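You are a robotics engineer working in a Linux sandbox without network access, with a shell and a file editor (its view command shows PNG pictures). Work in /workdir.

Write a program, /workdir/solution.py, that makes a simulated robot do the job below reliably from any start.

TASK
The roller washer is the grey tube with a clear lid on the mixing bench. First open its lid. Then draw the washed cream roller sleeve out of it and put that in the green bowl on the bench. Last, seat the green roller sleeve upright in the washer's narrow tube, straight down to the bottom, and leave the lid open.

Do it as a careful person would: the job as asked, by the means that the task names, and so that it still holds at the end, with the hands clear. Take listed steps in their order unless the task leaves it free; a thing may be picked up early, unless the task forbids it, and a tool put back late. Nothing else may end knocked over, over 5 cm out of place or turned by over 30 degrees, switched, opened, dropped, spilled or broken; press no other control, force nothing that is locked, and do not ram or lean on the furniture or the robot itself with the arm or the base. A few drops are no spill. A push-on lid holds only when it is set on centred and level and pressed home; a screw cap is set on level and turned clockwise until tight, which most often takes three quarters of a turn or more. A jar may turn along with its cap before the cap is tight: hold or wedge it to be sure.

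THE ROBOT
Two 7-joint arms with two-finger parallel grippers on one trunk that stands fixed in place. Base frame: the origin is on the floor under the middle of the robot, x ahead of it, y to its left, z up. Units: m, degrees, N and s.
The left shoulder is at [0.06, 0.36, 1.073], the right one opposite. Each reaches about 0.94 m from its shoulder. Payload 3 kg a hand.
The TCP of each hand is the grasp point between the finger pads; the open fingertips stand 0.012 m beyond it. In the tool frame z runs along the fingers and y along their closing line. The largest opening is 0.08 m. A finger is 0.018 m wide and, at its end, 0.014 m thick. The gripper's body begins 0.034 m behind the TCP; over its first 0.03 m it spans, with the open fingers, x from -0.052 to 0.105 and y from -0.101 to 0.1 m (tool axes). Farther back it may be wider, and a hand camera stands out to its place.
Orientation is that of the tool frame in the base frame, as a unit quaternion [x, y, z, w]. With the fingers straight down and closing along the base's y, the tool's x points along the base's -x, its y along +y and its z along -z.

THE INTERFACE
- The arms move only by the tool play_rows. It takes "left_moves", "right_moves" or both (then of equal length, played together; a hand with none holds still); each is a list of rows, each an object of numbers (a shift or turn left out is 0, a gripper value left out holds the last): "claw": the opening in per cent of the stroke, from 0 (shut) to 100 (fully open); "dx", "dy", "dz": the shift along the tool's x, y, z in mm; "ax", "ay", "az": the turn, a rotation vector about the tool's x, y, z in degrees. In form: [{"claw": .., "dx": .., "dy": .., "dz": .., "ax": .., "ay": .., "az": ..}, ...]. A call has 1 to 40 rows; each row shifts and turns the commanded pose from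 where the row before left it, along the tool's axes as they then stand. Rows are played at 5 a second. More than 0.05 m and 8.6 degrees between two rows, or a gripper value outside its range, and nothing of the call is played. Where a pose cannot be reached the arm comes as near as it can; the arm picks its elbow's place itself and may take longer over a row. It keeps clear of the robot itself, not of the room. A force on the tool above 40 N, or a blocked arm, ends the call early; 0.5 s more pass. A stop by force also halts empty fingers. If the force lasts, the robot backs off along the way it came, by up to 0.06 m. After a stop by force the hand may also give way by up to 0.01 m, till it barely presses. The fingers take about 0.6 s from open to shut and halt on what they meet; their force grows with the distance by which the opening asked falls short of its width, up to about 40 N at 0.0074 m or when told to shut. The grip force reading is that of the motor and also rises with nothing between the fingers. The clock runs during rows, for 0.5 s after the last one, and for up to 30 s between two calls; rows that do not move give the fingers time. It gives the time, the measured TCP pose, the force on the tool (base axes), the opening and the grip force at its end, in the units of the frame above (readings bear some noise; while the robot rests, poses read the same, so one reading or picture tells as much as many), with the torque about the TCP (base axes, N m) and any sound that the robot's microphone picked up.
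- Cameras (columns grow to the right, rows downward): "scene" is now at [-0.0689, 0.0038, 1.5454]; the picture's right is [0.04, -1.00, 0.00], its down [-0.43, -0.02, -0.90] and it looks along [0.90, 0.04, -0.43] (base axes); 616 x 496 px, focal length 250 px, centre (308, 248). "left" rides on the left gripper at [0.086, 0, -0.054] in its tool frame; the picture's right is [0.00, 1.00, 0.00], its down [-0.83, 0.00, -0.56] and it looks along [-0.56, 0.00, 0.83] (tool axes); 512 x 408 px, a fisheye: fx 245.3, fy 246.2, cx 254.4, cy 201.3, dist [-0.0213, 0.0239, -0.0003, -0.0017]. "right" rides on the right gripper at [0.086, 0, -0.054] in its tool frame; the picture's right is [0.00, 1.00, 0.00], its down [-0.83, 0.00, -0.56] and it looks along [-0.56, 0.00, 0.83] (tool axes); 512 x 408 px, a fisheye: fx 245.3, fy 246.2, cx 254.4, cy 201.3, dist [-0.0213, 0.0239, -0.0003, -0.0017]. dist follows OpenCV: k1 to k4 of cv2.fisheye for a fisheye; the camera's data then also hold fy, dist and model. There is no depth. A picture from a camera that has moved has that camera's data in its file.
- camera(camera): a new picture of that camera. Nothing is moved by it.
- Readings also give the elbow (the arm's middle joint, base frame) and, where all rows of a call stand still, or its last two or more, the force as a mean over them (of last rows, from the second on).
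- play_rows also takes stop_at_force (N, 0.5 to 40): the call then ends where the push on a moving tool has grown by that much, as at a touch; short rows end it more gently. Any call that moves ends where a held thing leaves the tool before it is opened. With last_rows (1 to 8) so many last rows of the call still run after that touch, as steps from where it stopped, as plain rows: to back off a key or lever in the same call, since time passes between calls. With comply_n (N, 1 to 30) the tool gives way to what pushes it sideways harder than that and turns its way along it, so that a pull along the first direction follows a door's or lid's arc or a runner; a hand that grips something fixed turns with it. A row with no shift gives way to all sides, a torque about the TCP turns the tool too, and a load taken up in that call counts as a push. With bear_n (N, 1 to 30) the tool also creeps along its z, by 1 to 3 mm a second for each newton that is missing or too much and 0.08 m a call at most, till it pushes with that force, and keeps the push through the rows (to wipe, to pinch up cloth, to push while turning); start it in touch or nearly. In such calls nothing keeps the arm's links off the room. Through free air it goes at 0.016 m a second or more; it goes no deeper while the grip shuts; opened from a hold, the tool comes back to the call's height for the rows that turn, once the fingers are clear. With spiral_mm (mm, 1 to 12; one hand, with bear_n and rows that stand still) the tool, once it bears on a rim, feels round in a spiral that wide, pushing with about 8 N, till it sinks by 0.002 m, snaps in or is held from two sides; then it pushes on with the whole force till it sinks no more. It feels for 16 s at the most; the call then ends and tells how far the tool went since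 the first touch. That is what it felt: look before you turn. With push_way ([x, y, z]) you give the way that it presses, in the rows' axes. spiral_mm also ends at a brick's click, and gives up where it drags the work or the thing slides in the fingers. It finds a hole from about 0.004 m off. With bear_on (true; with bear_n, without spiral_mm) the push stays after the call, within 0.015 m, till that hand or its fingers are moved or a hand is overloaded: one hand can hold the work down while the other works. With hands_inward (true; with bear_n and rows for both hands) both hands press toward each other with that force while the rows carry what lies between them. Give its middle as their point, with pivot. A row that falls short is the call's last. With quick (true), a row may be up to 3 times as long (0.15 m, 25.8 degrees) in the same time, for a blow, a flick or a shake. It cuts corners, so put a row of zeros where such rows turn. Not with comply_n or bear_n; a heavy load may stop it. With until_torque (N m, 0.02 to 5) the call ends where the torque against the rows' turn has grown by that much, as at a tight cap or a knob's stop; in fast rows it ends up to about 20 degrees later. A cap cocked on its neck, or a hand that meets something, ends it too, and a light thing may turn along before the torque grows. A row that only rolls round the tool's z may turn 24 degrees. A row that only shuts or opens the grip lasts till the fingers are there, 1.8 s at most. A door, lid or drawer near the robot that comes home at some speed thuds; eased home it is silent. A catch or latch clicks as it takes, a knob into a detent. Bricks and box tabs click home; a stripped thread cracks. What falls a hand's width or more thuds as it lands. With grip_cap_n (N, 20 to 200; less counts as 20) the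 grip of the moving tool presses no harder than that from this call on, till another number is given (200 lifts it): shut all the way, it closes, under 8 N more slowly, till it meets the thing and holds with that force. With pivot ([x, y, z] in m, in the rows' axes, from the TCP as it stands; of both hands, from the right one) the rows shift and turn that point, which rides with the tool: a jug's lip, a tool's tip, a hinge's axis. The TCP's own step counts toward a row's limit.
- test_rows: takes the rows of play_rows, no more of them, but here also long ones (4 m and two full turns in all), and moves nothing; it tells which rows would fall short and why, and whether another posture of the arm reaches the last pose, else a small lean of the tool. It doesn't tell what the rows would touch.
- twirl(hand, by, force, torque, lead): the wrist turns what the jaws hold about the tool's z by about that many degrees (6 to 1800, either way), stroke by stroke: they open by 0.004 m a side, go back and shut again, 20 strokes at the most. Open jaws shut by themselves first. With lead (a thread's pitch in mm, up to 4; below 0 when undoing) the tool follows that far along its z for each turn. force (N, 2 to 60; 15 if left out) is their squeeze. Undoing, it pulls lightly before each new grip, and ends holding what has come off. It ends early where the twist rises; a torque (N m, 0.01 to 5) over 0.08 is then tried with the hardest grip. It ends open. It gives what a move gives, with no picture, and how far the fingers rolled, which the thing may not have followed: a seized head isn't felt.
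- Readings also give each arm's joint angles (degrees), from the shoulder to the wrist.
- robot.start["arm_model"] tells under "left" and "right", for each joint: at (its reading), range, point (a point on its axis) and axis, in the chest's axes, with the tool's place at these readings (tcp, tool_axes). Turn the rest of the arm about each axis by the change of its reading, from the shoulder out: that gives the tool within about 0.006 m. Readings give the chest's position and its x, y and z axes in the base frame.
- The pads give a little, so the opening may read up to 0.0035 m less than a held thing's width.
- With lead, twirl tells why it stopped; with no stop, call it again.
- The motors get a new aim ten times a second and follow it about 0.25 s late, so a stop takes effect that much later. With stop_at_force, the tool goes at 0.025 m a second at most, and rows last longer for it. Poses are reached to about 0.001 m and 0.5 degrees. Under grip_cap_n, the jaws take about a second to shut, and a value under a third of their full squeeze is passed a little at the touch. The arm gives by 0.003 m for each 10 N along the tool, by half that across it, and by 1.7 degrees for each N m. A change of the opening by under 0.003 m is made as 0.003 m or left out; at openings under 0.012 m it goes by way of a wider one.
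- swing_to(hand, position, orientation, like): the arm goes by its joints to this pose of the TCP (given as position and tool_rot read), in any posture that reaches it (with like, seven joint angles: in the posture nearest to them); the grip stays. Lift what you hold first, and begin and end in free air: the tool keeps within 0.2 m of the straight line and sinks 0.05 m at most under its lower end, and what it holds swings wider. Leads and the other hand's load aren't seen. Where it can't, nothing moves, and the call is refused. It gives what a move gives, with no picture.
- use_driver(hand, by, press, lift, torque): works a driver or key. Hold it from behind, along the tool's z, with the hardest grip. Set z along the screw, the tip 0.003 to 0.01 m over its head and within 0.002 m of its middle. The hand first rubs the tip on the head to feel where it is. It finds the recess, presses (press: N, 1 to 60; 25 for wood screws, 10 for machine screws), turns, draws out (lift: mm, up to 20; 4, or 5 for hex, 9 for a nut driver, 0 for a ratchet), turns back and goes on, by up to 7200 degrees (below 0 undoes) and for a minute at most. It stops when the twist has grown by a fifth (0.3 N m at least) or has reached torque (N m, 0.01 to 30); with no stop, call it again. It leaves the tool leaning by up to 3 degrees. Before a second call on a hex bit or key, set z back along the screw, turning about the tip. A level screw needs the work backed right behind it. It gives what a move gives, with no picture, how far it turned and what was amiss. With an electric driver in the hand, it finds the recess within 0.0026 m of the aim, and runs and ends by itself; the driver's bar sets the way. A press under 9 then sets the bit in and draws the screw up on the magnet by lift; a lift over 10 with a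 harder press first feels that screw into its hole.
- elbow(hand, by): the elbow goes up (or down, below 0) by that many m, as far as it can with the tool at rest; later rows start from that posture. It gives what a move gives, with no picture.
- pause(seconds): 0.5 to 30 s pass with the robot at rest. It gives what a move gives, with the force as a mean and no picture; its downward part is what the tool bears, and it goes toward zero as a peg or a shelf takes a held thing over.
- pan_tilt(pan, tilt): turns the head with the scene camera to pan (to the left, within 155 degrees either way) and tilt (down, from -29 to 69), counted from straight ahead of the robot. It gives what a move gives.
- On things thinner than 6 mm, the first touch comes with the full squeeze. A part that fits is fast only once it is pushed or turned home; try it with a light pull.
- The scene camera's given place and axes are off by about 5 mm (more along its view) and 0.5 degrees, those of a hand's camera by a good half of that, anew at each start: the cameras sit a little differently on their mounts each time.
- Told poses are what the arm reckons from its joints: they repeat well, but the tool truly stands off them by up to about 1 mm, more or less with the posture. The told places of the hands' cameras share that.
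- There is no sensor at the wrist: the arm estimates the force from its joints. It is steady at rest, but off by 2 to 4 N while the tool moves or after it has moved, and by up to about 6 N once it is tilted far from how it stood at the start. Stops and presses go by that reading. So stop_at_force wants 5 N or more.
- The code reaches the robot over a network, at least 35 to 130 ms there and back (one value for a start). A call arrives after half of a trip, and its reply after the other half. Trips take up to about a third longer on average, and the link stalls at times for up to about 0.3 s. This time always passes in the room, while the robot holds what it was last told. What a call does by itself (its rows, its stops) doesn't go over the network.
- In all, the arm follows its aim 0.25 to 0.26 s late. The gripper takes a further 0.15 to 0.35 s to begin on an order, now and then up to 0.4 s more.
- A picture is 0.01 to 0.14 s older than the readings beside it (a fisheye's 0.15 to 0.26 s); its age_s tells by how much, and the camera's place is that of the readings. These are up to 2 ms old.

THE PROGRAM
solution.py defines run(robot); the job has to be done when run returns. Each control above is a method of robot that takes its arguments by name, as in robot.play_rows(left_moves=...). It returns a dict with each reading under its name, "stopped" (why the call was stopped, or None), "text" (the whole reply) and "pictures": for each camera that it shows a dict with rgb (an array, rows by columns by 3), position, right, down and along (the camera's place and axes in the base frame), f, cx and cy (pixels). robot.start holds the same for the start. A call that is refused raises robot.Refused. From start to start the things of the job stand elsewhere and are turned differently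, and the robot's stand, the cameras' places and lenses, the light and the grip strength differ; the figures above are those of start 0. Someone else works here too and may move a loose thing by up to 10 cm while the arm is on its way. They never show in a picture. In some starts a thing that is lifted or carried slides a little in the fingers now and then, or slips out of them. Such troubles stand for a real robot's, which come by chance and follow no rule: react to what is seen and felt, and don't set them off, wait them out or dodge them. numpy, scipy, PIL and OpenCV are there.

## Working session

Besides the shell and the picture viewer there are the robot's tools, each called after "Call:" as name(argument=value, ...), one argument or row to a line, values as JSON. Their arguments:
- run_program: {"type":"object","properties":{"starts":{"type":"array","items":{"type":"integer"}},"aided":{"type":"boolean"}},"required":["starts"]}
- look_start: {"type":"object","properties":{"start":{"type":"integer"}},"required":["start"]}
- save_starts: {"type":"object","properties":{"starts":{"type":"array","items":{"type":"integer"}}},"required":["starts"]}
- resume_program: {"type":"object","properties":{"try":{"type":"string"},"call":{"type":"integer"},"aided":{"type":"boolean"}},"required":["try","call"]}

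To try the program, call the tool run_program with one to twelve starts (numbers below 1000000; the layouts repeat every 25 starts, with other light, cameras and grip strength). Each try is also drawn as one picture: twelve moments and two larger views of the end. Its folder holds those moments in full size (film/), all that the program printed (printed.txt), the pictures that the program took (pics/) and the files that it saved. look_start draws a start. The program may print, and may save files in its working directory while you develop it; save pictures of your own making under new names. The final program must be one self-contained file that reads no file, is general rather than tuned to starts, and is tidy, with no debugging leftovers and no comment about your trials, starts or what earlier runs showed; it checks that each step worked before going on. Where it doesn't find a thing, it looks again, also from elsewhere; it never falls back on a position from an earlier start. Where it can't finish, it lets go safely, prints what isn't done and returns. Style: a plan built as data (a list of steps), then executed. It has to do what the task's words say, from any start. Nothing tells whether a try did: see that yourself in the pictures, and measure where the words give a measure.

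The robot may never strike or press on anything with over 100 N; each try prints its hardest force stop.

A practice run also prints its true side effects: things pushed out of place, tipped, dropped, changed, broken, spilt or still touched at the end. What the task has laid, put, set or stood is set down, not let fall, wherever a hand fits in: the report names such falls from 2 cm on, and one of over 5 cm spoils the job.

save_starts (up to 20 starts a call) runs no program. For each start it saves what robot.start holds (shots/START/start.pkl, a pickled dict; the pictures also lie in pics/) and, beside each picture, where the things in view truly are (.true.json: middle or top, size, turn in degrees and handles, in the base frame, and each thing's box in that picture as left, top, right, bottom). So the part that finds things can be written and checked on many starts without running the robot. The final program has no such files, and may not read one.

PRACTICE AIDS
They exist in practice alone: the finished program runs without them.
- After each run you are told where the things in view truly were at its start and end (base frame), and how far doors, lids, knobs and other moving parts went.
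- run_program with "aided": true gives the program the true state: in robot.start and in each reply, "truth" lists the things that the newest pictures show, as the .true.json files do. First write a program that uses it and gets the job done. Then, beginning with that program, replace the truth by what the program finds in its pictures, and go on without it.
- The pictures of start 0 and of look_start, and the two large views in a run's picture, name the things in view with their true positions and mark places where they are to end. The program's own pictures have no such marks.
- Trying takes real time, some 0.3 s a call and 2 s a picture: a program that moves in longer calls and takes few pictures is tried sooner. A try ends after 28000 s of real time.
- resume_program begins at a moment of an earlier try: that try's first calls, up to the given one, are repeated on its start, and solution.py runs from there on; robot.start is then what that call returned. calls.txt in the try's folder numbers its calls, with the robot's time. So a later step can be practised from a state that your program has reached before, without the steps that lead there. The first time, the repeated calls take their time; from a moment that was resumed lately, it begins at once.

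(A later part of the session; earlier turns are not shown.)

```bash
cd /workdir; cat > show.py <<'E'
import json,glob,pickle,sys
for s in range(25):
    T={}
    for c in ['scene','right','left']:
        try: d=json.load(open(f'shots/{s}/pics/000_{c}.true.json'))
        except: continue
        for t in d['things']: T[(t['name'],tuple(t['centre']))]=t
    st=pickle.load(open(f'shots/{s}/start.pkl','rb'))
    print('---',s,st['left_position'],st['right_position'],st['head pan, tilt'],st['chest position'])
    for t in T.values():
        if 'stopcock' in t['name']: continue
        print('  ',t['name'],t['centre'],{k:v for k,v in t.items() if k in('handles','axis','pivot','size','foot_top_z','now','shut_open')})
E
python3 show.py
```

```text
--- 0 [0.5074, 0.0992, 1.2194] [0.3993, -0.3943, 1.2429] [2.3, 25.4] [-0.0001, 0.0001, 1.0729]
   roller washer lid [0.773, -0.21, 0.977] {'handles': [[0.699, -0.21, 0.98]], 'axis': [0.0, 1.0, 0.0], 'pivot': [0.834, -0.21, 0.938], 'now': -0.0, 'shut_open': [0.0, 120.0]}
   used roller sleeve [0.78, -0.21, 0.916] {'size': [0.054, 0.054, 0.12], 'foot_top_z': [0.856, 0.976]}
   plaster bowl [0.802, -0.002, 0.863] {'size': [0.14, 0.136, 0.086], 'foot_top_z': [0.82, 0.906]}
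   used roller sleeve [0.635, -0.332, 0.88] {'size': [0.054, 0.054, 0.12], 'foot_top_z': [0.82, 0.94]}
   roller washer water valve [0.743, -0.125, 0.917] {'handles': [[0.739, -0.125, 0.938]], 'axis': [-1.0, 0.0, 0.0], 'pivot': [0.765, -0.125, 0.9], 'now': -0.0, 'shut_open': [0.0, 90.0]}
--- 1 [0.4817, 0.063, 1.3062] [0.5124, -0.4239, 1.245] [-3.8, 35.6] [-0.0001, 0.0001, 1.0729]
   roller washer lid [0.774, -0.16, 0.977] {'handles': [[0.699, -0.16, 0.98]], 'axis': [0.0, 1.0, 0.0], 'pivot': [0.834, -0.16, 0.938], 'now': -0.0, 'shut_open': [0.0, 120.0]}
   used roller sleeve [0.78, -0.16, 0.916] {'size': [0.054, 0.054, 0.12], 'foot_top_z': [0.856, 0.976]}
   plaster bowl [0.779, 0.044, 0.863] {'size': [0.14, 0.136, 0.086], 'foot_top_z': [0.82, 0.906]}
   used roller sleeve [0.661, -0.277, 0.88] {'size': [0.054, 0.054, 0.12], 'foot_top_z': [0.82, 0.94]}
   water doser start button [0.836, 0.145, 1.22] {'handles': [[0.832, 0.145, 1.22]], 'axis': [1.0, 0.0, 0.0], 'now': -0.0, 'shut_open': [0.0, 0.004]}
   water doser amount dial [0.832, 0.315, 1.205] {'handles': [[0.826, 0.315, 1.205]], 'axis': [1.0, 0.0, 0.0], 'pivot': [0.84, 0.315, 1.205], 'now': 0.0, 'shut_open': [0.0, 180.0]}
--- 2 [0.4814, 0.0609, 1.3164] [0.5047, -0.3694, 1.272] [-18.1, 37.2] [0.0, -0.0001, 1.073]
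   roller washer lid [0.774, -0.16, 0.977] {'handles': [[0.699, -0.16, 0.98]], 'axis': [0.0, 1.0, 0.0], 'pivot': [0.834, -0.16, 0.938], 'now': -0.0, 'shut_open': [0.0, 120.0]}
   used roller sleeve [0.78, -0.16, 0.916] {'size': [0.054, 0.054, 0.12], 'foot_top_z': [0.856, 0.976]}
   plaster bowl [0.683, 0.031, 0.863] {'size': [0.14, 0.136, 0.086], 'foot_top_z': [0.82, 0.906]}
   used roller sleeve [0.645, -0.262, 0.88] {'size': [0.054, 0.054, 0.12], 'foot_top_z': [0.82, 0.94]}
   water doser start button [0.836, 0.145, 1.22] {'handles': [[0.832, 0.145, 1.22]], 'axis': [1.0, 0.0, 0.0], 'now': -0.0, 'shut_open': [0.0, 0.004]}
   water doser amount dial [0.832, 0.315, 1.205] {'handles': [[0.826, 0.315, 1.205]], 'axis': [1.0, 0.0, 0.0], 'pivot': [0.84, 0.315, 1.205], 'now': 0.0, 'shut_open': [0.0, 180.0]}
--- 3 [0.4844, 0.0267, 1.3039] [0.5068, -0.3532, 1.309] [-6.8, 29.3] [0.0, -0.0001, 1.0729]
   roller washer lid [0.774, -0.21, 0.977] {'handles': [[0.699, -0.21, 0.98]], 'axis': [0.0, 1.0, 0.0], 'pivot': [0.834, -0.21, 0.938], 'now': -0.0, 'shut_open': [0.0, 120.0]}
   used roller sleeve [0.78, -0.21, 0.916] {'size': [0.054, 0.054, 0.12], 'foot_top_z': [0.856, 0.976]}
   plaster bowl [0.694, -0.019, 0.863] {'size': [0.14, 0.136, 0.086], 'foot_top_z': [0.82, 0.906]}
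   used roller sleeve [0.634, -0.331, 0.88] {'size': [0.054, 0.054, 0.12], 'foot_top_z': [0.82, 0.94]}
   water doser start button [0.836, 0.095, 1.22] {'handles': [[0.832, 0.095, 1.22]], 'axis': [1.0, 0.0, 0.0], 'now': -0.0, 'shut_open': [0.0, 0.004]}
   water doser amount dial [0.832, 0.265, 1.205] {'handles': [[0.826, 0.265, 1.205]], 'axis': [1.0, 0.0, 0.0], 'pivot': [0.84, 0.265, 1.205], 'now': 0.0, 'shut_open': [0.0, 180.0]}
--- 4 [0.4808, 0.064, 1.316] [0.4663, -0.2735, 1.2674] [-8.3, 30.3] [-0.0001, -0.0, 1.0729]
   roller washer lid [0.773, -0.16, 0.977] {'handles': [[0.699, -0.16, 0.98]], 'axis': [0.0, 1.0, 0.0], 'pivot': [0.834, -0.16, 0.938], 'now': -0.0, 'shut_open': [0.0, 120.0]}
   used roller sleeve [0.78, -0.16, 0.916] {'size': [0.054, 0.054, 0.12], 'foot_top_z': [0.856, 0.976]}
   plaster bowl [0.646, 0.017, 0.863] {'size': [0.14, 0.136, 0.086], 'foot_top_z': [0.82, 0.906]}
   used roller sleeve [0.671, -0.134, 0.88] {'size': [0.054, 0.054, 0.12], 'foot_top_z': [0.82, 0.94]}
   water doser start button [0.836, 0.145, 1.22] {'handles': [[0.832, 0.145, 1.22]], 'axis': [1.0, 0.0, 0.0], 'now': -0.0, 'shut_open': [0.0, 0.004]}
   water doser amount dial [0.832, 0.315, 1.205] {'handles': [[0.826, 0.315, 1.205]], 'axis': [1.0, 0.0, 0.0], 'pivot': [0.84, 0.315, 1.205], 'now': 0.0, 'shut_open': [0.0, 180.0]}
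--- 5 [0.5557, 0.0674, 1.2477] [0.5251, -0.2923, 1.2194] [5.8, 35.8] [-0.0, -0.0001, 1.0729]
   roller washer lid [0.773, -0.16, 0.977] {'handles': [[0.699, -0.16, 0.98]], 'axis': [0.0, 1.0, 0.0], 'pivot': [0.834, -0.16, 0.938], 'now': -0.0, 'shut_open': [0.0, 120.0]}
   used roller sleeve [0.78, -0.16, 0.916] {'size': [0.054, 0.054, 0.12], 'foot_top_z': [0.856, 0.976]}
   plaster bowl [0.68, 0.019, 0.863] {'size': [0.14, 0.136, 0.086], 'foot_top_z': [0.82, 0.906]}
   used roller sleeve [0.61, -0.218, 0.88] {'size': [0.054, 0.054, 0.12], 'foot_top_z': [0.82, 0.94]}
   water doser amount dial [0.832, 0.315, 1.205] {'handles': [[0.826, 0.315, 1.205]], 'axis': [1.0, 0.0, 0.0], 'pivot': [0.84, 0.315, 1.205], 'now': 0.0, 'shut_open': [0.0, 180.0]}
   roller washer water valve [0.743, -0.075, 0.917] {'handles': [[0.739, -0.075, 0.938]], 'axis': [-1.0, 0.0, 0.0], 'pivot': [0.765, -0.075, 0.9], 'now': -0.0, 'shut_open': [0.0, 90.0]}
--- 6 [0.5632, 0.1505, 1.2295] [0.4725, -0.4069, 1.2584] [-9.9, 32.4] [0.0003, 0.0001, 1.0729]
   roller washer lid [0.774, -0.21, 0.977] {'handles': [[0.699, -0.21, 0.98]], 'axis': [0.0, 1.0, 0.0], 'pivot': [0.834, -0.21, 0.938], 'now': -0.0, 'shut_open': [0.0, 120.0]}
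   used roller sleeve [0.78, -0.21, 0.916] {'size': [0.054, 0.054, 0.12], 'foot_top_z': [0.856, 0.976]}
   plaster bowl [0.906, -0.001, 0.863] {'size': [0.14, 0.136, 0.086], 'foot_top_z': [0.82, 0.906]}
   used roller sleeve [0.652, -0.178, 0.88] {'size': [0.054, 0.054, 0.12], 'foot_top_z': [0.82, 0.94]}
   water doser amount dial [0.832, 0.265, 1.205] {'handles': [[0.826, 0.265, 1.205]], 'axis': [1.0, 0.0, 0.0], 'pivot': [0.84, 0.265, 1.205], 'now': 0.0, 'shut_open': [0.0, 180.0]}
--- 7 [0.4747, 0.1001, 1.2772] [0.5163, -0.4276, 1.2399] [-9.1, 30.8] [-0.0, 0.0001, 1.073]
   roller washer lid [0.774, -0.16, 0.977] {'handles': [[0.699, -0.16, 0.98]], 'axis': [0.0, 1.0, 0.0], 'pivot': [0.834, -0.16, 0.938], 'now': -0.0, 'shut_open': [0.0, 120.0]}
   used roller sleeve [0.78, -0.16, 0.916] {'size': [0.054, 0.054, 0.12], 'foot_top_z': [0.856, 0.976]}
   plaster bowl [0.719, 0.03, 0.863] {'size': [0.14, 0.136, 0.086], 'foot_top_z': [0.82, 0.906]}
   used roller sleeve [0.636, -0.217, 0.88] {'size': [0.054, 0.054, 0.12], 'foot_top_z': [0.82, 0.94]}
   water doser amount dial [0.832, 0.315, 1.205] {'handles': [[0.826, 0.315, 1.205]], 'axis': [1.0, 0.0, 0.0], 'pivot': [0.84, 0.315, 1.205], 'now': 0.0, 'shut_open': [0.0, 180.0]}
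--- 8 [0.484, 0.3373, 1.2511] [0.4717, -0.1118, 1.2785] [5.2, 29.6] [-0.0002, -0.0001, 1.0729]
   roller washer lid [0.773, 0.14, 0.977] {'handles': [[0.699, 0.14, 0.98]], 'axis': [0.0, 1.0, 0.0], 'pivot': [0.834, 0.14, 0.938], 'now': -0.0, 'shut_open': [0.0, 120.0]}
   used roller sleeve [0.769, 0.146, 0.916] {'size': [0.054, 0.054, 0.12], 'foot_top_z': [0.856, 0.976]}
   plaster bowl [0.727, 0.33, 0.863] {'size': [0.14, 0.136, 0.086], 'foot_top_z': [0.82, 0.906]}
   used roller sleeve [0.672, 0.139, 0.88] {'size': [0.054, 0.054, 0.12], 'foot_top_z': [0.82, 0.94]}
   roller washer water valve [0.743, 0.225, 0.917] {'handles': [[0.739, 0.225, 0.938]], 'axis': [-1.0, 0.0, 0.0], 'pivot': [0.765, 0.225, 0.9], 'now': -0.0, 'shut_open': [0.0, 90.0]}
   water doser amount dial [0.831, 0.615, 1.205] {'handles': [[0.826, 0.615, 1.205]], 'axis': [1.0, 0.0, 0.0], 'pivot': [0.84, 0.615, 1.205], 'now': 0.0, 'shut_open': [0.0, 180.0]}
--- 9 [0.4756, 0.0942, 1.2938] [0.4481, -0.3609, 1.308] [-0.9, 30.6] [-0.0001, 0.0002, 1.073]
   roller washer lid [0.774, -0.21, 0.977] {'handles': [[0.699, -0.21, 0.98]], 'axis': [0.0, 1.0, 0.0], 'pivot': [0.834, -0.21, 0.938], 'now': -0.0, 'shut_open': [0.0, 120.0]}
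   used roller sleeve [0.78, -0.21, 0.916] {'size': [0.054, 0.054, 0.12], 'foot_top_z': [0.856, 0.976]}
   plaster bowl [0.717, -0.015, 0.863] {'size': [0.14, 0.136, 0.086], 'foot_top_z': [0.82, 0.906]}
   used roller sleeve [0.618, -0.167, 0.88] {'size': [0.054, 0.054, 0.12], 'foot_top_z': [0.82, 0.94]}
   water doser start button [0.836, 0.095, 1.22] {'handles': [[0.832, 0.095, 1.22]], 'axis': [1.0, 0.0, 0.0], 'now': -0.0, 'shut_open': [0.0, 0.004]}
   water doser amount dial [0.832, 0.265, 1.205] {'handles': [[0.826, 0.265, 1.205]], 'axis': [1.0, 0.0, 0.0], 'pivot': [0.84, 0.265, 1.205], 'now': 0.0, 'shut_open': [0.0, 180.0]}
--- 10 [0.5152, 0.1143, 1.2467] [0.5151, -0.2763, 1.2892] [6.3, 44.0] [-0.0001, -0.0001, 1.073]
   roller washer lid [0.773, -0.16, 0.977] {'handles': [[0.699, -0.16, 0.98]], 'axis': [0.0, 1.0, 0.0], 'pivot': [0.834, -0.16, 0.938], 'now': -0.0, 'shut_open': [0.0, 120.0]}
   used roller sleeve [0.78, -0.16, 0.916] {'size': [0.054, 0.054, 0.12], 'foot_top_z': [0.856, 0.976]}
   plaster bowl [0.893, 0.052, 0.863] {'size': [0.14, 0.136, 0.086], 'foot_top_z': [0.82, 0.906]}
   used roller sleeve [0.662, -0.024, 0.88] {'size': [0.054, 0.054, 0.12], 'foot_top_z': [0.82, 0.94]}
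   water doser start button [0.836, 0.145, 1.22] {'handles': [[0.832, 0.145, 1.22]], 'axis': [1.0, 0.0, 0.0], 'now': -0.0, 'shut_open': [0.0, 0.004]}
   water doser amount dial [0.832, 0.315, 1.205] {'handles': [[0.826, 0.315, 1.205]], 'axis': [1.0, 0.0, 0.0], 'pivot': [0.84, 0.315, 1.205], 'now': 0.0, 'shut_open': [0.0, 180.0]}
   roller washer water valve [0.743, -0.075, 0.917] {'handles': [[0.739, -0.075, 0.938]], 'axis': [-1.0, 0.0, 0.0], 'pivot': [0.765, -0.075, 0.9], 'now': -0.0, 'shut_open': [0.0, 90.0]}
--- 11 [0.5553, 0.071, 1.2521] [0.4395, -0.3662, 1.2404] [-19.0, 33.4] [-0.0, 0.0, 1.073]
   roller washer lid [0.774, -0.16, 0.977] {'handles': [[0.699, -0.16, 0.98]], 'axis': [0.0, 1.0, 0.0], 'pivot': [0.834, -0.16, 0.938], 'now': -0.0, 'shut_open': [0.0, 120.0]}
   used roller sleeve [0.78, -0.16, 0.916] {'size': [0.054, 0.054, 0.12], 'foot_top_z': [0.856, 0.976]}
   plaster bowl [0.718, 0.03, 0.863] {'size': [0.14, 0.136, 0.086], 'foot_top_z': [0.82, 0.906]}
   used roller sleeve [0.694, -0.321, 0.88] {'size': [0.054, 0.054, 0.12], 'foot_top_z': [0.82, 0.94]}
   water doser amount dial [0.832, 0.315, 1.205] {'handles': [[0.826, 0.315, 1.205]], 'axis': [1.0, 0.0, 0.0], 'pivot': [0.84, 0.315, 1.205], 'now': 0.0, 'shut_open': [0.0, 180.0]}
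   roller washer water valve [0.743, -0.075, 0.917] {'handles': [[0.74, -0.075, 0.938]], 'axis': [-1.0, 0.0, 0.0], 'pivot': [0.765, -0.075, 0.9], 'now': -0.0, 'shut_open': [0.0, 90.0]}
--- 12 [0.4751, 0.0977, 1.2832] [0.5466, -0.3584, 1.2146] [1.7, 46.6] [-0.0002, 0.0, 1.073]
   roller washer lid [0.773, -0.16, 0.977] {'handles': [[0.699, -0.16, 0.98]], 'axis': [0.0, 1.0, 0.0], 'pivot': [0.834, -0.16, 0.938], 'now': -0.0, 'shut_open': [0.0, 120.0]}
   used roller sleeve [0.791, -0.156, 0.916] {'size': [0.054, 0.054, 0.12], 'foot_top_z': [0.856, 0.976]}
   plaster bowl [0.723, 0.048, 0.863] {'size': [0.14, 0.136, 0.086], 'foot_top_z': [0.82, 0.906]}
   used roller sleeve [0.615, -0.117, 0.88] {'size': [0.054, 0.054, 0.12], 'foot_top_z': [0.82, 0.94]}
   water doser start button [0.836, 0.145, 1.22] {'handles': [[0.832, 0.145, 1.22]], 'axis': [1.0, 0.0, 0.0], 'now': -0.0, 'shut_open': [0.0, 0.004]}
   roller washer flow wheel [0.729, -0.16, 0.89] {'axis': [1.0, 0.0, 0.0], 'pivot': [0.73, -0.16, 0.89], 'now': 0.0, 'shut_open': [0.0, 360.0]}
   water doser amount dial [0.832, 0.315, 1.205] {'handles': [[0.826, 0.315, 1.205]], 'axis': [1.0, 0.0, 0.0], 'pivot': [0.84, 0.315, 1.205], 'now': 0.0, 'shut_open': [0.0, 180.0]}
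--- 13 [0.5379, 0.3721, 1.2116] [0.5414, -0.0775, 1.2179] [14.1, 29.3] [0.0, 0.0002, 1.0731]
   roller washer lid [0.773, 0.14, 0.977] {'handles': [[0.699, 0.14, 0.98]], 'axis': [0.0, 1.0, 0.0], 'pivot': [0.834, 0.14, 0.938], 'now': -0.0, 'shut_open': [0.0, 120.0]}
   used roller sleeve [0.78, 0.14, 0.916] {'size': [0.054, 0.054, 0.12], 'foot_top_z': [0.856, 0.976]}
   plaster bowl [0.682, 0.337, 0.863] {'size': [0.14, 0.136, 0.086], 'foot_top_z': [0.82, 0.906]}
   used roller sleeve [0.65, 0.013, 0.88] {'size': [0.054, 0.054, 0.12], 'foot_top_z': [0.82, 0.94]}
   water doser start button [0.836, 0.445, 1.22] {'handles': [[0.832, 0.445, 1.22]], 'axis': [1.0, 0.0, 0.0], 'now': -0.0, 'shut_open': [0.0, 0.004]}
   roller washer water valve [0.743, 0.225, 0.917] {'handles': [[0.739, 0.225, 0.938]], 'axis': [-1.0, 0.0, 0.0], 'pivot': [0.765, 0.225, 0.9], 'now': -0.0, 'shut_open': [0.0, 90.0]}
   roller washer flow wheel [0.729, 0.14, 0.89] {'axis': [1.0, 0.0, 0.0], 'pivot': [0.73, 0.14, 0.89], 'now': 0.0, 'shut_open': [0.0, 360.0]}
--- 14 [0.4782, 0.0814, 1.2256] [0.427, -0.327, 1.2991] [0.7, 40.1] [-0.0, 0.0, 1.0729]
   roller washer lid [0.773, -0.16, 0.977] {'handles': [[0.699, -0.16, 0.98]], 'axis': [0.0, 1.0, 0.0], 'pivot': [0.834, -0.16, 0.938], 'now': -0.0, 'shut_open': [0.0, 120.0]}
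   used roller sleeve [0.78, -0.16, 0.916] {'size': [0.054, 0.054, 0.12], 'foot_top_z': [0.856, 0.976]}
   plaster bowl [0.705, 0.03, 0.863] {'size': [0.14, 0.136, 0.086], 'foot_top_z': [0.82, 0.906]}
   used roller sleeve [0.636, -0.268, 0.88] {'size': [0.054, 0.054, 0.12], 'foot_top_z': [0.82, 0.94]}
   water doser amount dial [0.832, 0.315, 1.205] {'handles': [[0.826, 0.315, 1.205]], 'axis': [1.0, 0.0, 0.0], 'pivot': [0.84, 0.315, 1.205], 'now': 0.0, 'shut_open': [0.0, 180.0]}
   roller washer water valve [0.743, -0.075, 0.917] {'handles': [[0.739, -0.075, 0.938]], 'axis': [-1.0, 0.0, 0.0], 'pivot': [0.765, -0.075, 0.9], 'now': -0.0, 'shut_open': [0.0, 90.0]}
--- 15 [0.477, 0.0877, 1.2494] [0.4672, -0.3317, 1.2357] [3.2, 45.7] [-0.0002, 0.0, 1.0728]
   roller washer lid [0.774, -0.21, 0.977] {'handles': [[0.699, -0.21, 0.98]], 'axis': [0.0, 1.0, 0.0], 'pivot': [0.834, -0.21, 0.938], 'now': -0.0, 'shut_open': [0.0, 120.0]}
   used roller sleeve [0.776, -0.201, 0.916] {'size': [0.054, 0.054, 0.12], 'foot_top_z': [0.856, 0.976]}
   plaster bowl [0.632, -0.014, 0.863] {'size': [0.14, 0.136, 0.086], 'foot_top_z': [0.82, 0.906]}
   used roller sleeve [0.646, -0.298, 0.88] {'size': [0.054, 0.054, 0.12], 'foot_top_z': [0.82, 0.94]}
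--- 16 [0.4793, 0.2329, 1.2182] [0.585, -0.2988, 1.3064] [5.0, 31.1] [0.0001, -0.0001, 1.0729]
   roller washer lid [0.824, -0.01, 0.977] {'handles': [[0.749, -0.01, 0.98]], 'axis': [0.0, 1.0, 0.0], 'pivot': [0.884, -0.01, 0.938], 'now': -0.0, 'shut_open': [0.0, 120.0]}
   used roller sleeve [0.842, -0.005, 0.916] {'size': [0.054, 0.054, 0.12], 'foot_top_z': [0.856, 0.976]}
   plaster bowl [0.721, 0.15, 0.863] {'size': [0.14, 0.136, 0.086], 'foot_top_z': [0.82, 0.906]}
   used roller sleeve [0.66, 0.012, 0.88] {'size': [0.054, 0.054, 0.12], 'foot_top_z': [0.82, 0.94]}
   water doser start button [0.886, 0.295, 1.22] {'handles': [[0.882, 0.295, 1.22]], 'axis': [1.0, 0.0, 0.0], 'now': -0.0, 'shut_open': [0.0, 0.004]}
--- 17 [0.6156, 0.0675, 1.2326] [0.5202, -0.3167, 1.2569] [-19.6, 34.1] [-0.0002, -0.0003, 1.073]
   roller washer lid [0.773, -0.21, 0.977] {'handles': [[0.699, -0.21, 0.98]], 'axis': [0.0, 1.0, 0.0], 'pivot': [0.834, -0.21, 0.938], 'now': -0.0, 'shut_open': [0.0, 120.0]}
   used roller sleeve [0.78, -0.21, 0.916] {'size': [0.054, 0.054, 0.12], 'foot_top_z': [0.856, 0.976]}
   plaster bowl [0.737, 0.001, 0.863] {'size': [0.14, 0.136, 0.086], 'foot_top_z': [0.82, 0.906]}
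   used roller sleeve [0.614, -0.102, 0.88] {'size': [0.054, 0.054, 0.12], 'foot_top_z': [0.82, 0.94]}
   water doser amount dial [0.832, 0.265, 1.205] {'handles': [[0.826, 0.265, 1.205]], 'axis': [1.0, 0.0, 0.0], 'pivot': [0.84, 0.265, 1.205], 'now': 0.0, 'shut_open': [0.0, 180.0]}
   roller washer water valve [0.743, -0.125, 0.917] {'handles': [[0.739, -0.125, 0.938]], 'axis': [-1.0, 0.0, 0.0], 'pivot': [0.765, -0.125, 0.9], 'now': -0.0, 'shut_open': [0.0, 90.0]}
   roller washer flow wheel [0.729, -0.21, 0.89] {'axis': [1.0, 0.0, 0.0], 'pivot': [0.73, -0.21, 0.89], 'now': 0.0, 'shut_open': [0.0, 360.0]}
--- 18 [0.5813, 0.1473, 1.2443] [0.4409, -0.319, 1.2746] [-10.3, 27.8] [0.0, -0.0001, 1.073]
   roller washer lid [0.773, -0.16, 0.977] {'handles': [[0.699, -0.16, 0.98]], 'axis': [0.0, 1.0, 0.0], 'pivot': [0.834, -0.16, 0.938], 'now': -0.0, 'shut_open': [0.0, 120.0]}
   used roller sleeve [0.78, -0.16, 0.916] {'size': [0.054, 0.054, 0.12], 'foot_top_z': [0.856, 0.976]}
   plaster bowl [0.737, 0.051, 0.863] {'size': [0.14, 0.136, 0.086], 'foot_top_z': [0.82, 0.906]}
   used roller sleeve [0.604, -0.264, 0.88] {'size': [0.054, 0.054, 0.12], 'foot_top_z': [0.82, 0.94]}
   water doser amount dial [0.832, 0.315, 1.205] {'handles': [[0.826, 0.315, 1.205]], 'axis': [1.0, 0.0, 0.0], 'pivot': [0.84, 0.315, 1.205], 'now': 0.0, 'shut_open': [0.0, 180.0]}
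   roller washer water valve [0.743, -0.075, 0.917] {'handles': [[0.739, -0.075, 0.938]], 'axis': [-1.0, 0.0, 0.0], 'pivot': [0.765, -0.075, 0.9], 'now': -0.0, 'shut_open': [0.0, 90.0]}
--- 19 [0.4756, 0.094, 1.3052] [0.4597, -0.2746, 1.2161] [-6.4, 42.5] [-0.0, -0.0, 1.073]
   roller washer lid [0.774, -0.21, 0.977] {'handles': [[0.699, -0.21, 0.98]], 'axis': [0.0, 1.0, 0.0], 'pivot': [0.834, -0.21, 0.938], 'now': -0.0, 'shut_open': [0.0, 120.0]}
   used roller sleeve [0.78, -0.21, 0.916] {'size': [0.054, 0.054, 0.12], 'foot_top_z': [0.856, 0.976]}
   plaster bowl [0.661, -0.012, 0.863] {'size': [0.14, 0.136, 0.086], 'foot_top_z': [0.82, 0.906]}
   used roller sleeve [0.608, -0.147, 0.88] {'size': [0.054, 0.054, 0.12], 'foot_top_z': [0.82, 0.94]}
   water doser start button [0.836, 0.095, 1.22] {'handles': [[0.832, 0.095, 1.22]], 'axis': [1.0, 0.0, 0.0], 'now': -0.0, 'shut_open': [0.0, 0.004]}
   water doser amount dial [0.832, 0.265, 1.205] {'handles': [[0.826, 0.265, 1.205]], 'axis': [1.0, 0.0, 0.0], 'pivot': [0.84, 0.265, 1.205], 'now': 0.0, 'shut_open': [0.0, 180.0]}
   roller washer water valve [0.743, -0.125, 0.917] {'handles': [[0.74, -0.125, 0.938]], 'axis': [-1.0, 0.0, 0.0], 'pivot': [0.765, -0.125, 0.9], 'now': -0.0, 'shut_open': [0.0, 90.0]}
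--- 20 [0.5547, 0.079, 1.2474] [0.4709, -0.3146, 1.2357] [-6.7, 38.0] [-0.0001, 0.0, 1.0731]
   roller washer lid [0.773, -0.21, 0.977] {'handles': [[0.699, -0.21, 0.98]], 'axis': [0.0, 1.0, 0.0], 'pivot': [0.834, -0.21, 0.938], 'now': -0.0, 'shut_open': [0.0, 120.0]}
   used roller sleeve [0.78, -0.21, 0.916] {'size': [0.054, 0.054, 0.12], 'foot_top_z': [0.856, 0.976]}
   plaster bowl [0.795, -0.001, 0.863] {'size': [0.14, 0.136, 0.086], 'foot_top_z': [0.82, 0.906]}
   used roller sleeve [0.649, -0.262, 0.88] {'size': [0.054, 0.054, 0.12], 'foot_top_z': [0.82, 0.94]}
   water doser amount dial [0.832, 0.265, 1.205] {'handles': [[0.826, 0.265, 1.205]], 'axis': [1.0, 0.0, 0.0], 'pivot': [0.84, 0.265, 1.205], 'now': 0.0, 'shut_open': [0.0, 180.0]}
   roller washer water valve [0.743, -0.125, 0.917] {'handles': [[0.739, -0.125, 0.938]], 'axis': [-1.0, 0.0, 0.0], 'pivot': [0.765, -0.125, 0.9], 'now': -0.0, 'shut_open': [0.0, 90.0]}
   roller washer flow wheel [0.729, -0.21, 0.89] {'axis': [1.0, 0.0, 0.0], 'pivot': [0.73, -0.21, 0.89], 'now': 0.0, 'shut_open': [0.0, 360.0]}
--- 21 [0.4815, 0.0568, 1.3167] [0.546, -0.3385, 1.2612] [-16.7, 42.2] [-0.0, 0.0001, 1.073]
   roller washer lid [0.773, -0.21, 0.977] {'handles': [[0.699, -0.21, 0.98]], 'axis': [0.0, 1.0, 0.0], 'pivot': [0.834, -0.21, 0.938], 'now': -0.0, 'shut_open': [0.0, 120.0]}
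   used roller sleeve [0.78, -0.21, 0.916] {'size': [0.054, 0.054, 0.12], 'foot_top_z': [0.856, 0.976]}
   plaster bowl [0.702, -0.02, 0.863] {'size': [0.14, 0.136, 0.086], 'foot_top_z': [0.82, 0.906]}
   used roller sleeve [0.642, -0.181, 0.88] {'size': [0.054, 0.054, 0.12], 'foot_top_z': [0.82, 0.94]}
   water doser start button [0.836, 0.095, 1.22] {'handles': [[0.832, 0.095, 1.22]], 'axis': [1.0, 0.0, 0.0], 'now': -0.0, 'shut_open': [0.0, 0.004]}
   water doser amount dial [0.832, 0.265, 1.205] {'handles': [[0.826, 0.265, 1.205]], 'axis': [1.0, 0.0, 0.0], 'pivot': [0.84, 0.265, 1.205], 'now': 0.0, 'shut_open': [0.0, 180.0]}
--- 22 [0.5596, 0.2075, 1.2562] [0.5325, -0.3439, 1.281] [5.9, 42.6] [0.0001, 0.0001, 1.0731]
   roller washer lid [0.773, -0.16, 0.977] {'handles': [[0.699, -0.16, 0.98]], 'axis': [0.0, 1.0, 0.0], 'pivot': [0.834, -0.16, 0.938], 'now': -0.0, 'shut_open': [0.0, 120.0]}
   used roller sleeve [0.78, -0.16, 0.916] {'size': [0.054, 0.054, 0.12], 'foot_top_z': [0.856, 0.976]}
   plaster bowl [0.737, 0.053, 0.863] {'size': [0.14, 0.136, 0.086], 'foot_top_z': [0.82, 0.906]}
   used roller sleeve [0.62, 0.141, 0.88] {'size': [0.054, 0.054, 0.12], 'foot_top_z': [0.82, 0.94]}
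   water doser start button [0.836, 0.145, 1.22] {'handles': [[0.832, 0.145, 1.22]], 'axis': [1.0, 0.0, 0.0], 'now': -0.0, 'shut_open': [0.0, 0.004]}
   water doser amount dial [0.832, 0.315, 1.205] {'handles': [[0.826, 0.315, 1.205]], 'axis': [1.0, 0.0, 0.0], 'pivot': [0.84, 0.315, 1.205], 'now': 0.0, 'shut_open': [0.0, 180.0]}
--- 23 [0.5552, 0.0717, 1.2637] [0.478, -0.3418, 1.275] [0.5, 44.4] [-0.0, 0.0001, 1.0729]
   roller washer lid [0.774, -0.26, 0.977] {'handles': [[0.699, -0.26, 0.98]], 'axis': [0.0, 1.0, 0.0], 'pivot': [0.834, -0.26, 0.938], 'now': -0.0, 'shut_open': [0.0, 120.0]}
   used roller sleeve [0.788, -0.263, 0.916] {'size': [0.054, 0.054, 0.12], 'foot_top_z': [0.856, 0.976]}
   plaster bowl [0.669, -0.057, 0.863] {'size': [0.14, 0.136, 0.086], 'foot_top_z': [0.82, 0.906]}
   used roller sleeve [0.601, -0.17, 0.88] {'size': [0.054, 0.054, 0.12], 'foot_top_z': [0.82, 0.94]}
   water doser start button [0.836, 0.045, 1.22] {'handles': [[0.832, 0.045, 1.22]], 'axis': [1.0, 0.0, 0.0], 'now': -0.0, 'shut_open': [0.0, 0.004]}
   water doser amount dial [0.832, 0.215, 1.205] {'handles': [[0.826, 0.215, 1.205]], 'axis': [1.0, 0.0, 0.0], 'pivot': [0.84, 0.215, 1.205], 'now': 0.0, 'shut_open': [0.0, 180.0]}
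--- 24 [0.5589, 0.1651, 1.3052] [0.6071, -0.307, 1.2391] [-0.2, 34.3] [-0.0001, 0.0, 1.0731]
   roller washer lid [0.773, -0.16, 0.977] {'handles': [[0.699, -0.16, 0.98]], 'axis': [0.0, 1.0, 0.0], 'pivot': [0.834, -0.16, 0.938], 'now': -0.0, 'shut_open': [0.0, 120.0]}
   used roller sleeve [0.78, -0.16, 0.916] {'size': [0.054, 0.054, 0.12], 'foot_top_z': [0.856, 0.976]}
   plaster bowl [0.737, 0.05, 0.863] {'size': [0.14, 0.136, 0.086], 'foot_top_z': [0.82, 0.906]}
   used roller sleeve [0.618, 0.023, 0.88] {'size': [0.054, 0.054, 0.12], 'foot_top_z': [0.82, 0.94]}
   water doser start button [0.836, 0.145, 1.22] {'handles': [[0.832, 0.145, 1.22]], 'axis': [1.0, 0.0, 0.0], 'now': -0.0, 'shut_open': [0.0, 0.004]}
   water doser amount dial [0.832, 0.315, 1.205] {'handles': [[0.826, 0.315, 1.205]], 'axis': [1.0, 0.0, 0.0], 'pivot': [0.84, 0.315, 1.205], 'now': 0.0, 'shut_open': [0.0, 180.0]}
   roller washer flow wheel [0.729, -0.16, 0.89] {'axis': [1.0, 0.0, 0.0], 'pivot': [0.73, -0.16, 0.89], 'now': 0.0, 'shut_open': [0.0, 360.0]}
   roller washer water valve [0.743, -0.075, 0.917] {'handles': [[0.739, -0.075, 0.938]], 'axis': [-1.0, 0.0, 0.0], 'pivot': [0.765, -0.075, 0.9], 'now': -0.0, 'shut_open': [0.0, 90.0]}
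```

```bash
cd /workdir; mkdir -p v; cat > mont.py <<'E'
import pickle,numpy as np,cv2,json
def crop(s,c,k=3,w=170,h=130):
    st=pickle.load(open(f'shots/{s}/start.pkl','rb'))
    im=st['pictures'][c]['rgb']
    d=json.load(open(f'shots/{s}/pics/000_{c}.true.json'))
    b=[t['box'] for t in d['things'] if t['name']=='roller washer lid' and 'box' in t]
    if not b: return np.zeros((h*k,w*k,3),np.uint8)
    b=b[0];cx,cy=(b[0]+b[2])//2,(b[1]+b[3])//2
    p=np.pad(im,((200,200),(200,200),(0,0)))
    o=cv2.resize(p[cy+200-h//2:cy+200+h//2,cx+200-w//2:cx+200+w//2],None,fx=k,fy=k,interpolation=cv2.INTER_CUBIC)
    cv2.putText(o,f'{s}{c}',(5,20),0,.7,(255,255,0),2)
    return o
rows=[np.hstack([crop(s,c) for c in['scene','right','left']]) for s in [0,8,12]]
cv2.imwrite('v/m.png',np.vstack(rows)[...,::-1])
ims=[pickle.load(open(f'shots/{s}/start.pkl','rb'))['pictures']['scene']['rgb'] for s in [1,6,8,16,22,23]]
cv2.imwrite('v/m2.png',np.vstack([np.hstack(ims[:3]),np.hstack(ims[3:])])[...,::-1])
E
python3 mont.py
```

```text
(no output)
```

View /workdir/v/m.png

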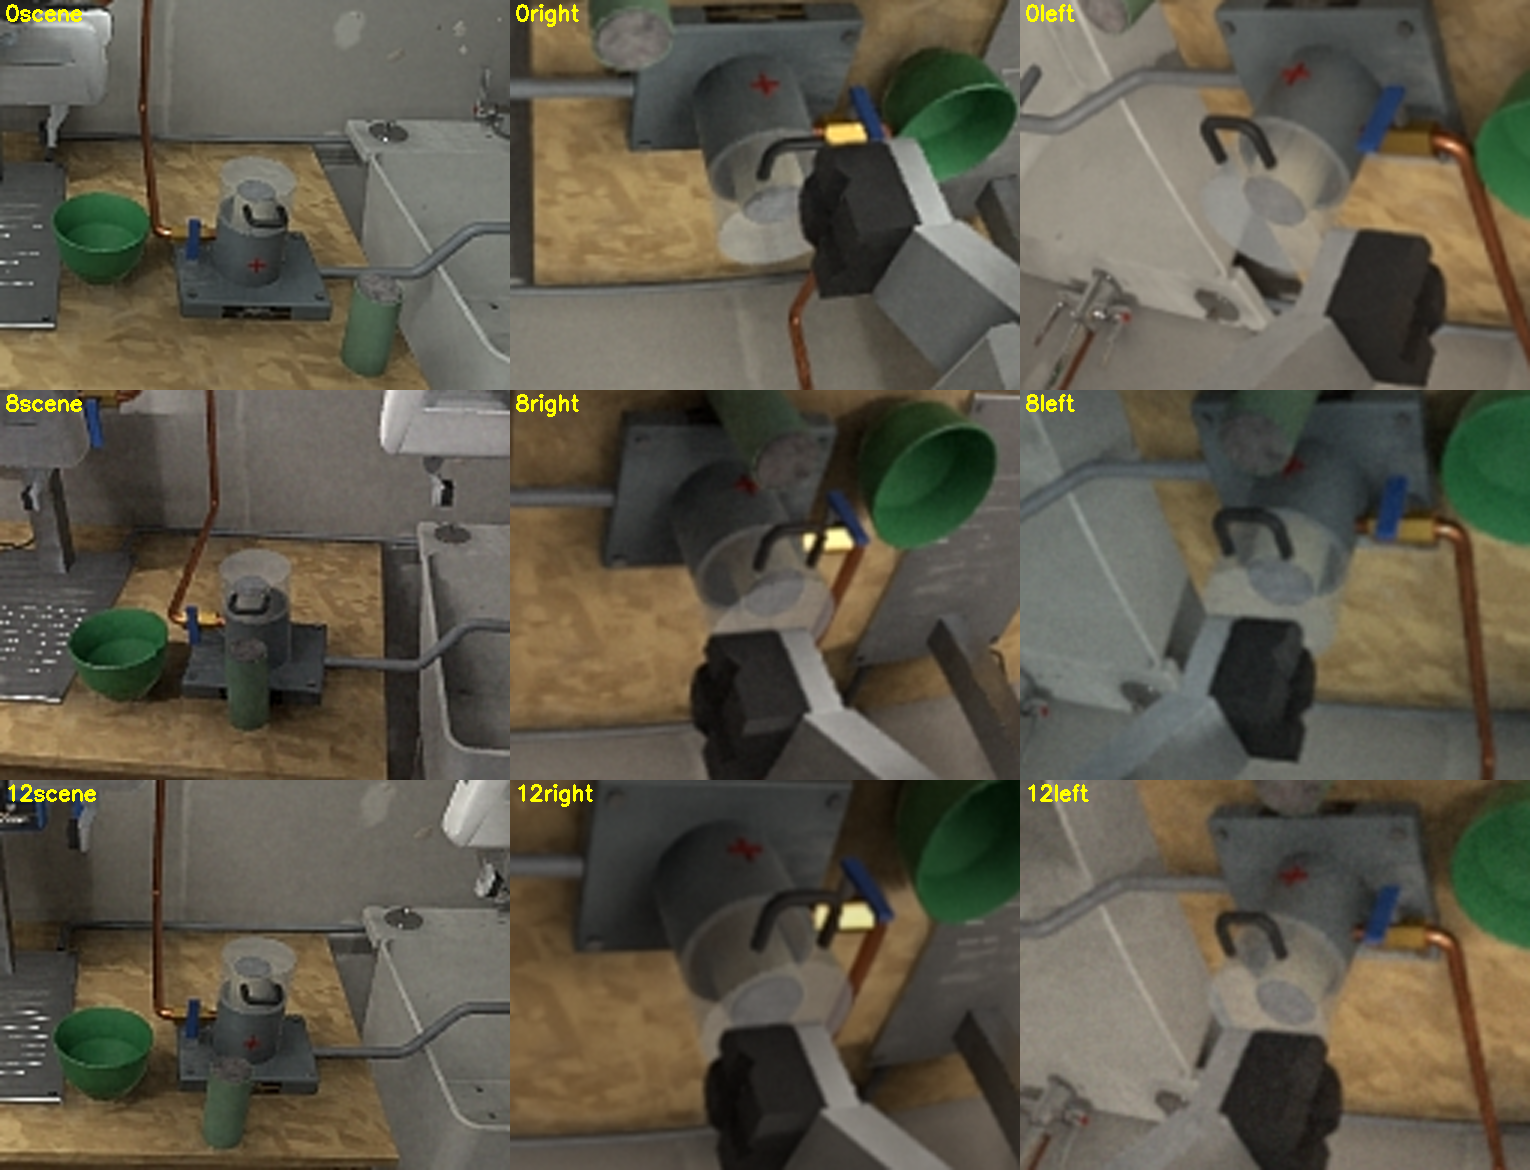

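View /workdir/v/m2.png

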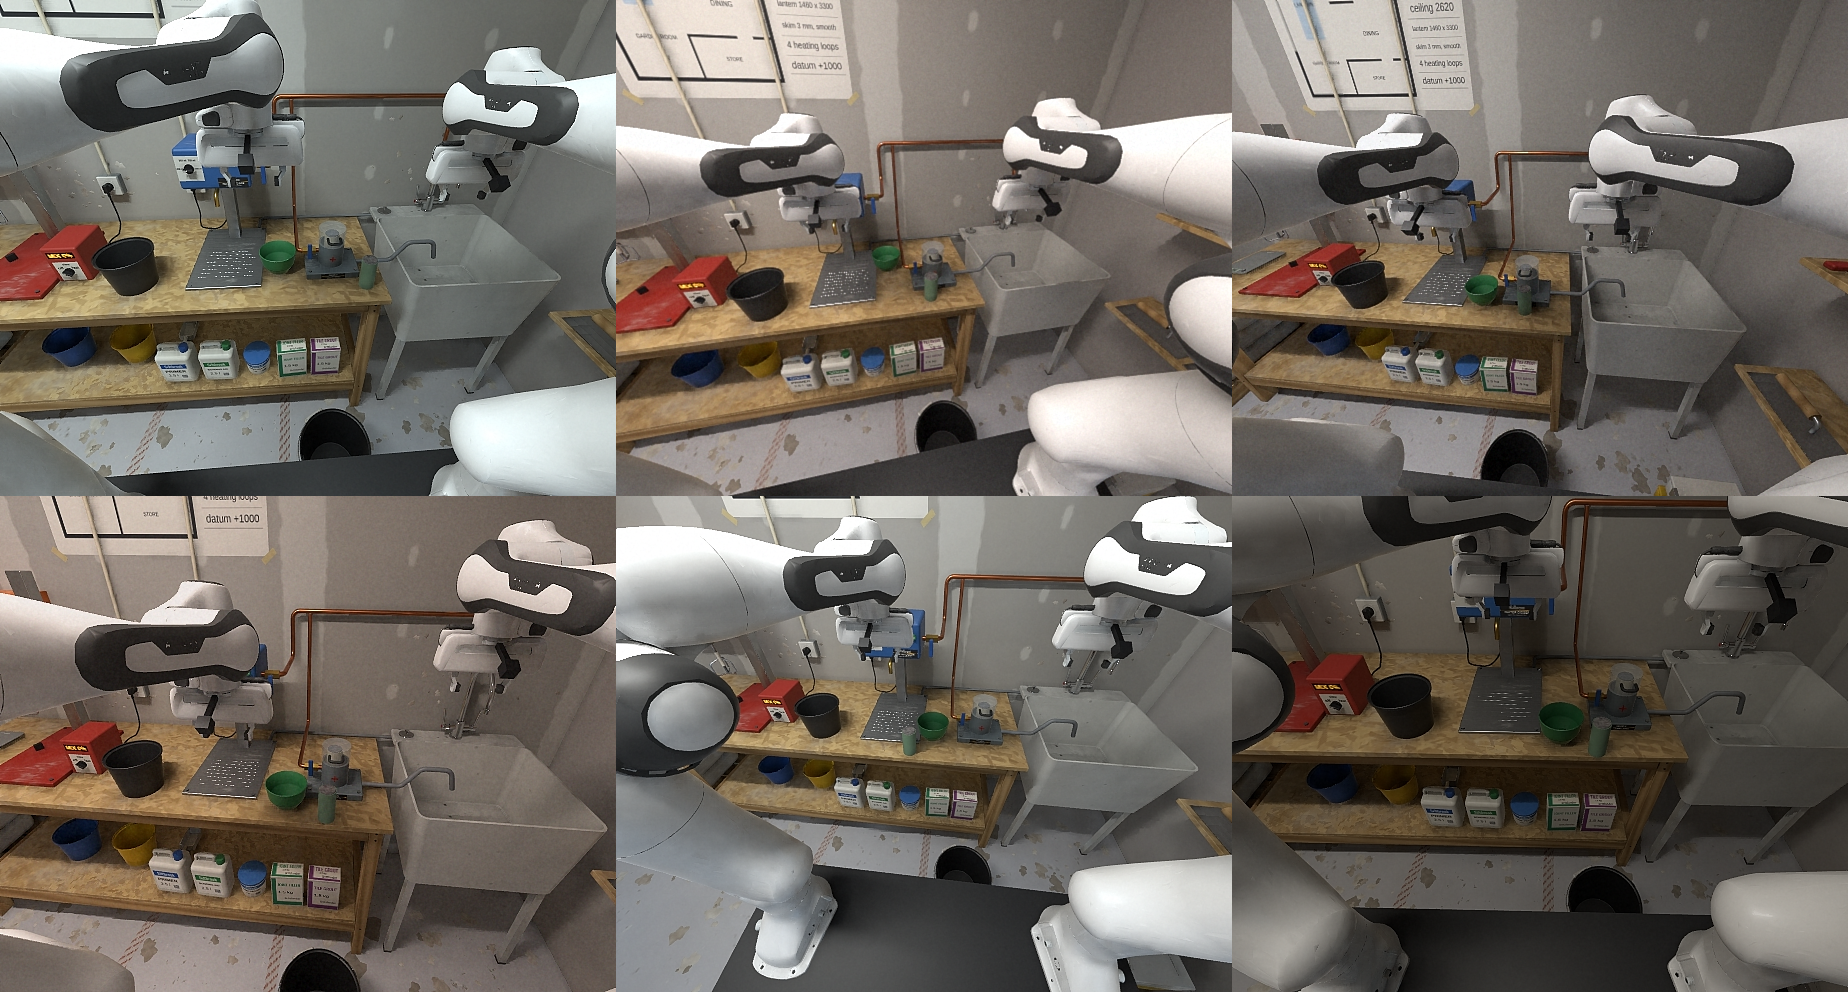

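```bash
cd /workdir; cat > lib.py <<'E'
import numpy as np, pickle, cv2
from scipy.spatial.transform import Rotation as Rot
def tool_R(tilt, az, top=True):
    t,a=np.radians(tilt),np.radians(az)
    h=np.array([np.cos(a),np.sin(a),0]);u=np.array([0,0,1.])
    z=np.sin(t)*h-np.cos(t)*u
    x=np.cos(t)*h+np.sin(t)*u
    if not top: x=-x
    return np.column_stack([x,np.cross(z,x),z])
class Arm:
    def __init__(s,robot,hand):
        s.r=robot;s.h=hand;s.last=robot.start
    def pose(s):
        return np.array(s.last[s.h+'_position']),Rot.from_quat(s.last[s.h+'_tool_rot']).as_matrix()
    def rows(s,poses,step=.03,turn=6,claw=None):
        p,R=s.pose();rows=[]
        for q,Q in poses:
            q=np.array(q,float)
            rv=Rot.from_matrix(R.T@Q).as_rotvec()
            n=max(1,int(np.ceil(max(np.linalg.norm(q-p)/step,np.degrees(np.linalg.norm(rv))/turn))))
            d=(q-p)/n
            for i in range(n):
                l=R.T@d*1000;a=np.degrees(rv/n)
                rows.append(dict(dx=l[0],dy=l[1],dz=l[2],ax=a[0],ay=a[1],az=a[2]))
                R=R@Rot.from_rotvec(rv/n).as_matrix()
            p=q
        rows=[{k:float(v) for k,v in r.items()} for r in rows]
        if claw is not None: rows[0]['claw']=claw
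        return rows
    def play(s,rows,**k):
        for i in range(0,len(rows),40):
            s.last=s.r.play_rows(**{s.h+'_moves':rows[i:i+40]},**k)
            if s.last['stopped']: print('STOP',s.last['stopped']);break
        return s.last
    def go(s,p,R,step=.03,turn=6,claw=None,**k):
        r=s.play(s.rows([(p,R)],step,turn,claw),**k)
        q,Q=s.pose()
        print('go',np.round(p,3),'err',np.round((q-p)*1000,1),round(np.degrees(Rot.from_matrix(Q.T@R).magnitude()),1),'F',r[s.h+'_ft_force'],'w',r[s.h+'_width'],'J',r[s.h+'_joint angles'],'t',r['time_s'])
        return r
    def swing(s,p,R,**k):
        s.last=s.r.swing_to(hand=s.h,position=[float(v) for v in p],orientation=[float(v) for v in Rot.from_matrix(R).as_quat()],**k)
        print('swing',s.last[s.h+'_position'],s.last[s.h+'_joint angles'],s.last['stopped'],s.last['time_s'])
    def grip(s,c,**k):
        r=s.play([dict(claw=c)],**k);print('grip',r[s.h+'_width'],r[s.h+'_grasp_force'],r[s.h+'_ft_force']);return r
N=[0]
def shot(robot,cam,name=None):
    r=robot.camera(camera=cam)
    pickle.dump(r,open(f'{name or "shot%02d"%N[0]}_{cam}.pkl','wb'));N[0]+=1
    return r
def truth(r,name):
    t=r.get('truth')
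    if isinstance(t,dict): t=t.get('things',t)
    return [x for x in t if x['name']==name]
E
cat > e1.py <<'E'
def run(robot):
    print(robot.start['truth'])
    A=Arm(robot,'right');L=Arm(robot,'left')
    W=np.array([.78,-.21,0])
    r=A.go([.5,-.3,1.2],tool_R(0,0,False))
    print(r['text'],list(r['pictures']),list(r))
    r=robot.test_rows(right_moves=[dict(az=-170.)]);print(r['text'])
    r=robot.test_rows(right_moves=[dict(az=170.)]);print(r['text'])
    A.swing([.55,-.25,1.2],tool_R(45,10))
    L.go([.45,.15,1.2],tool_R(0,0,False))
    r=robot.pan_tilt(pan=-10,tilt=35)
    shot(robot,'scene');shot(robot,'right')
    L.go([.52,.05,1.2],tool_R(45,-90,False))
    shot(robot,'left')
    L.go([.45,.25,1.2],tool_R(0,0,False))
    A.go([.68,-.21,1.10],tool_R(45,10));shot(robot,'right')
    A.go([.64,-.21,1.02],tool_R(70,0));shot(robot,'right')
    A.go([.74,-.21,1.10],tool_R(45,10));shot(robot,'right')
    A.go([.74,-.33,1.04],tool_R(60,50));shot(robot,'right')
    A.go([.70,-.1,1.08],tool_R(90,20));shot(robot,'right')
    A.go([.70,-.2,1.08],tool_R(100,40));shot(robot,'right')
    A.go([.68,0,1.08],tool_R(100,20));shot(robot,'right');shot(robot,'scene')
E
cat lib.py e1.py > solution.py
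```

```text
(no output)
```

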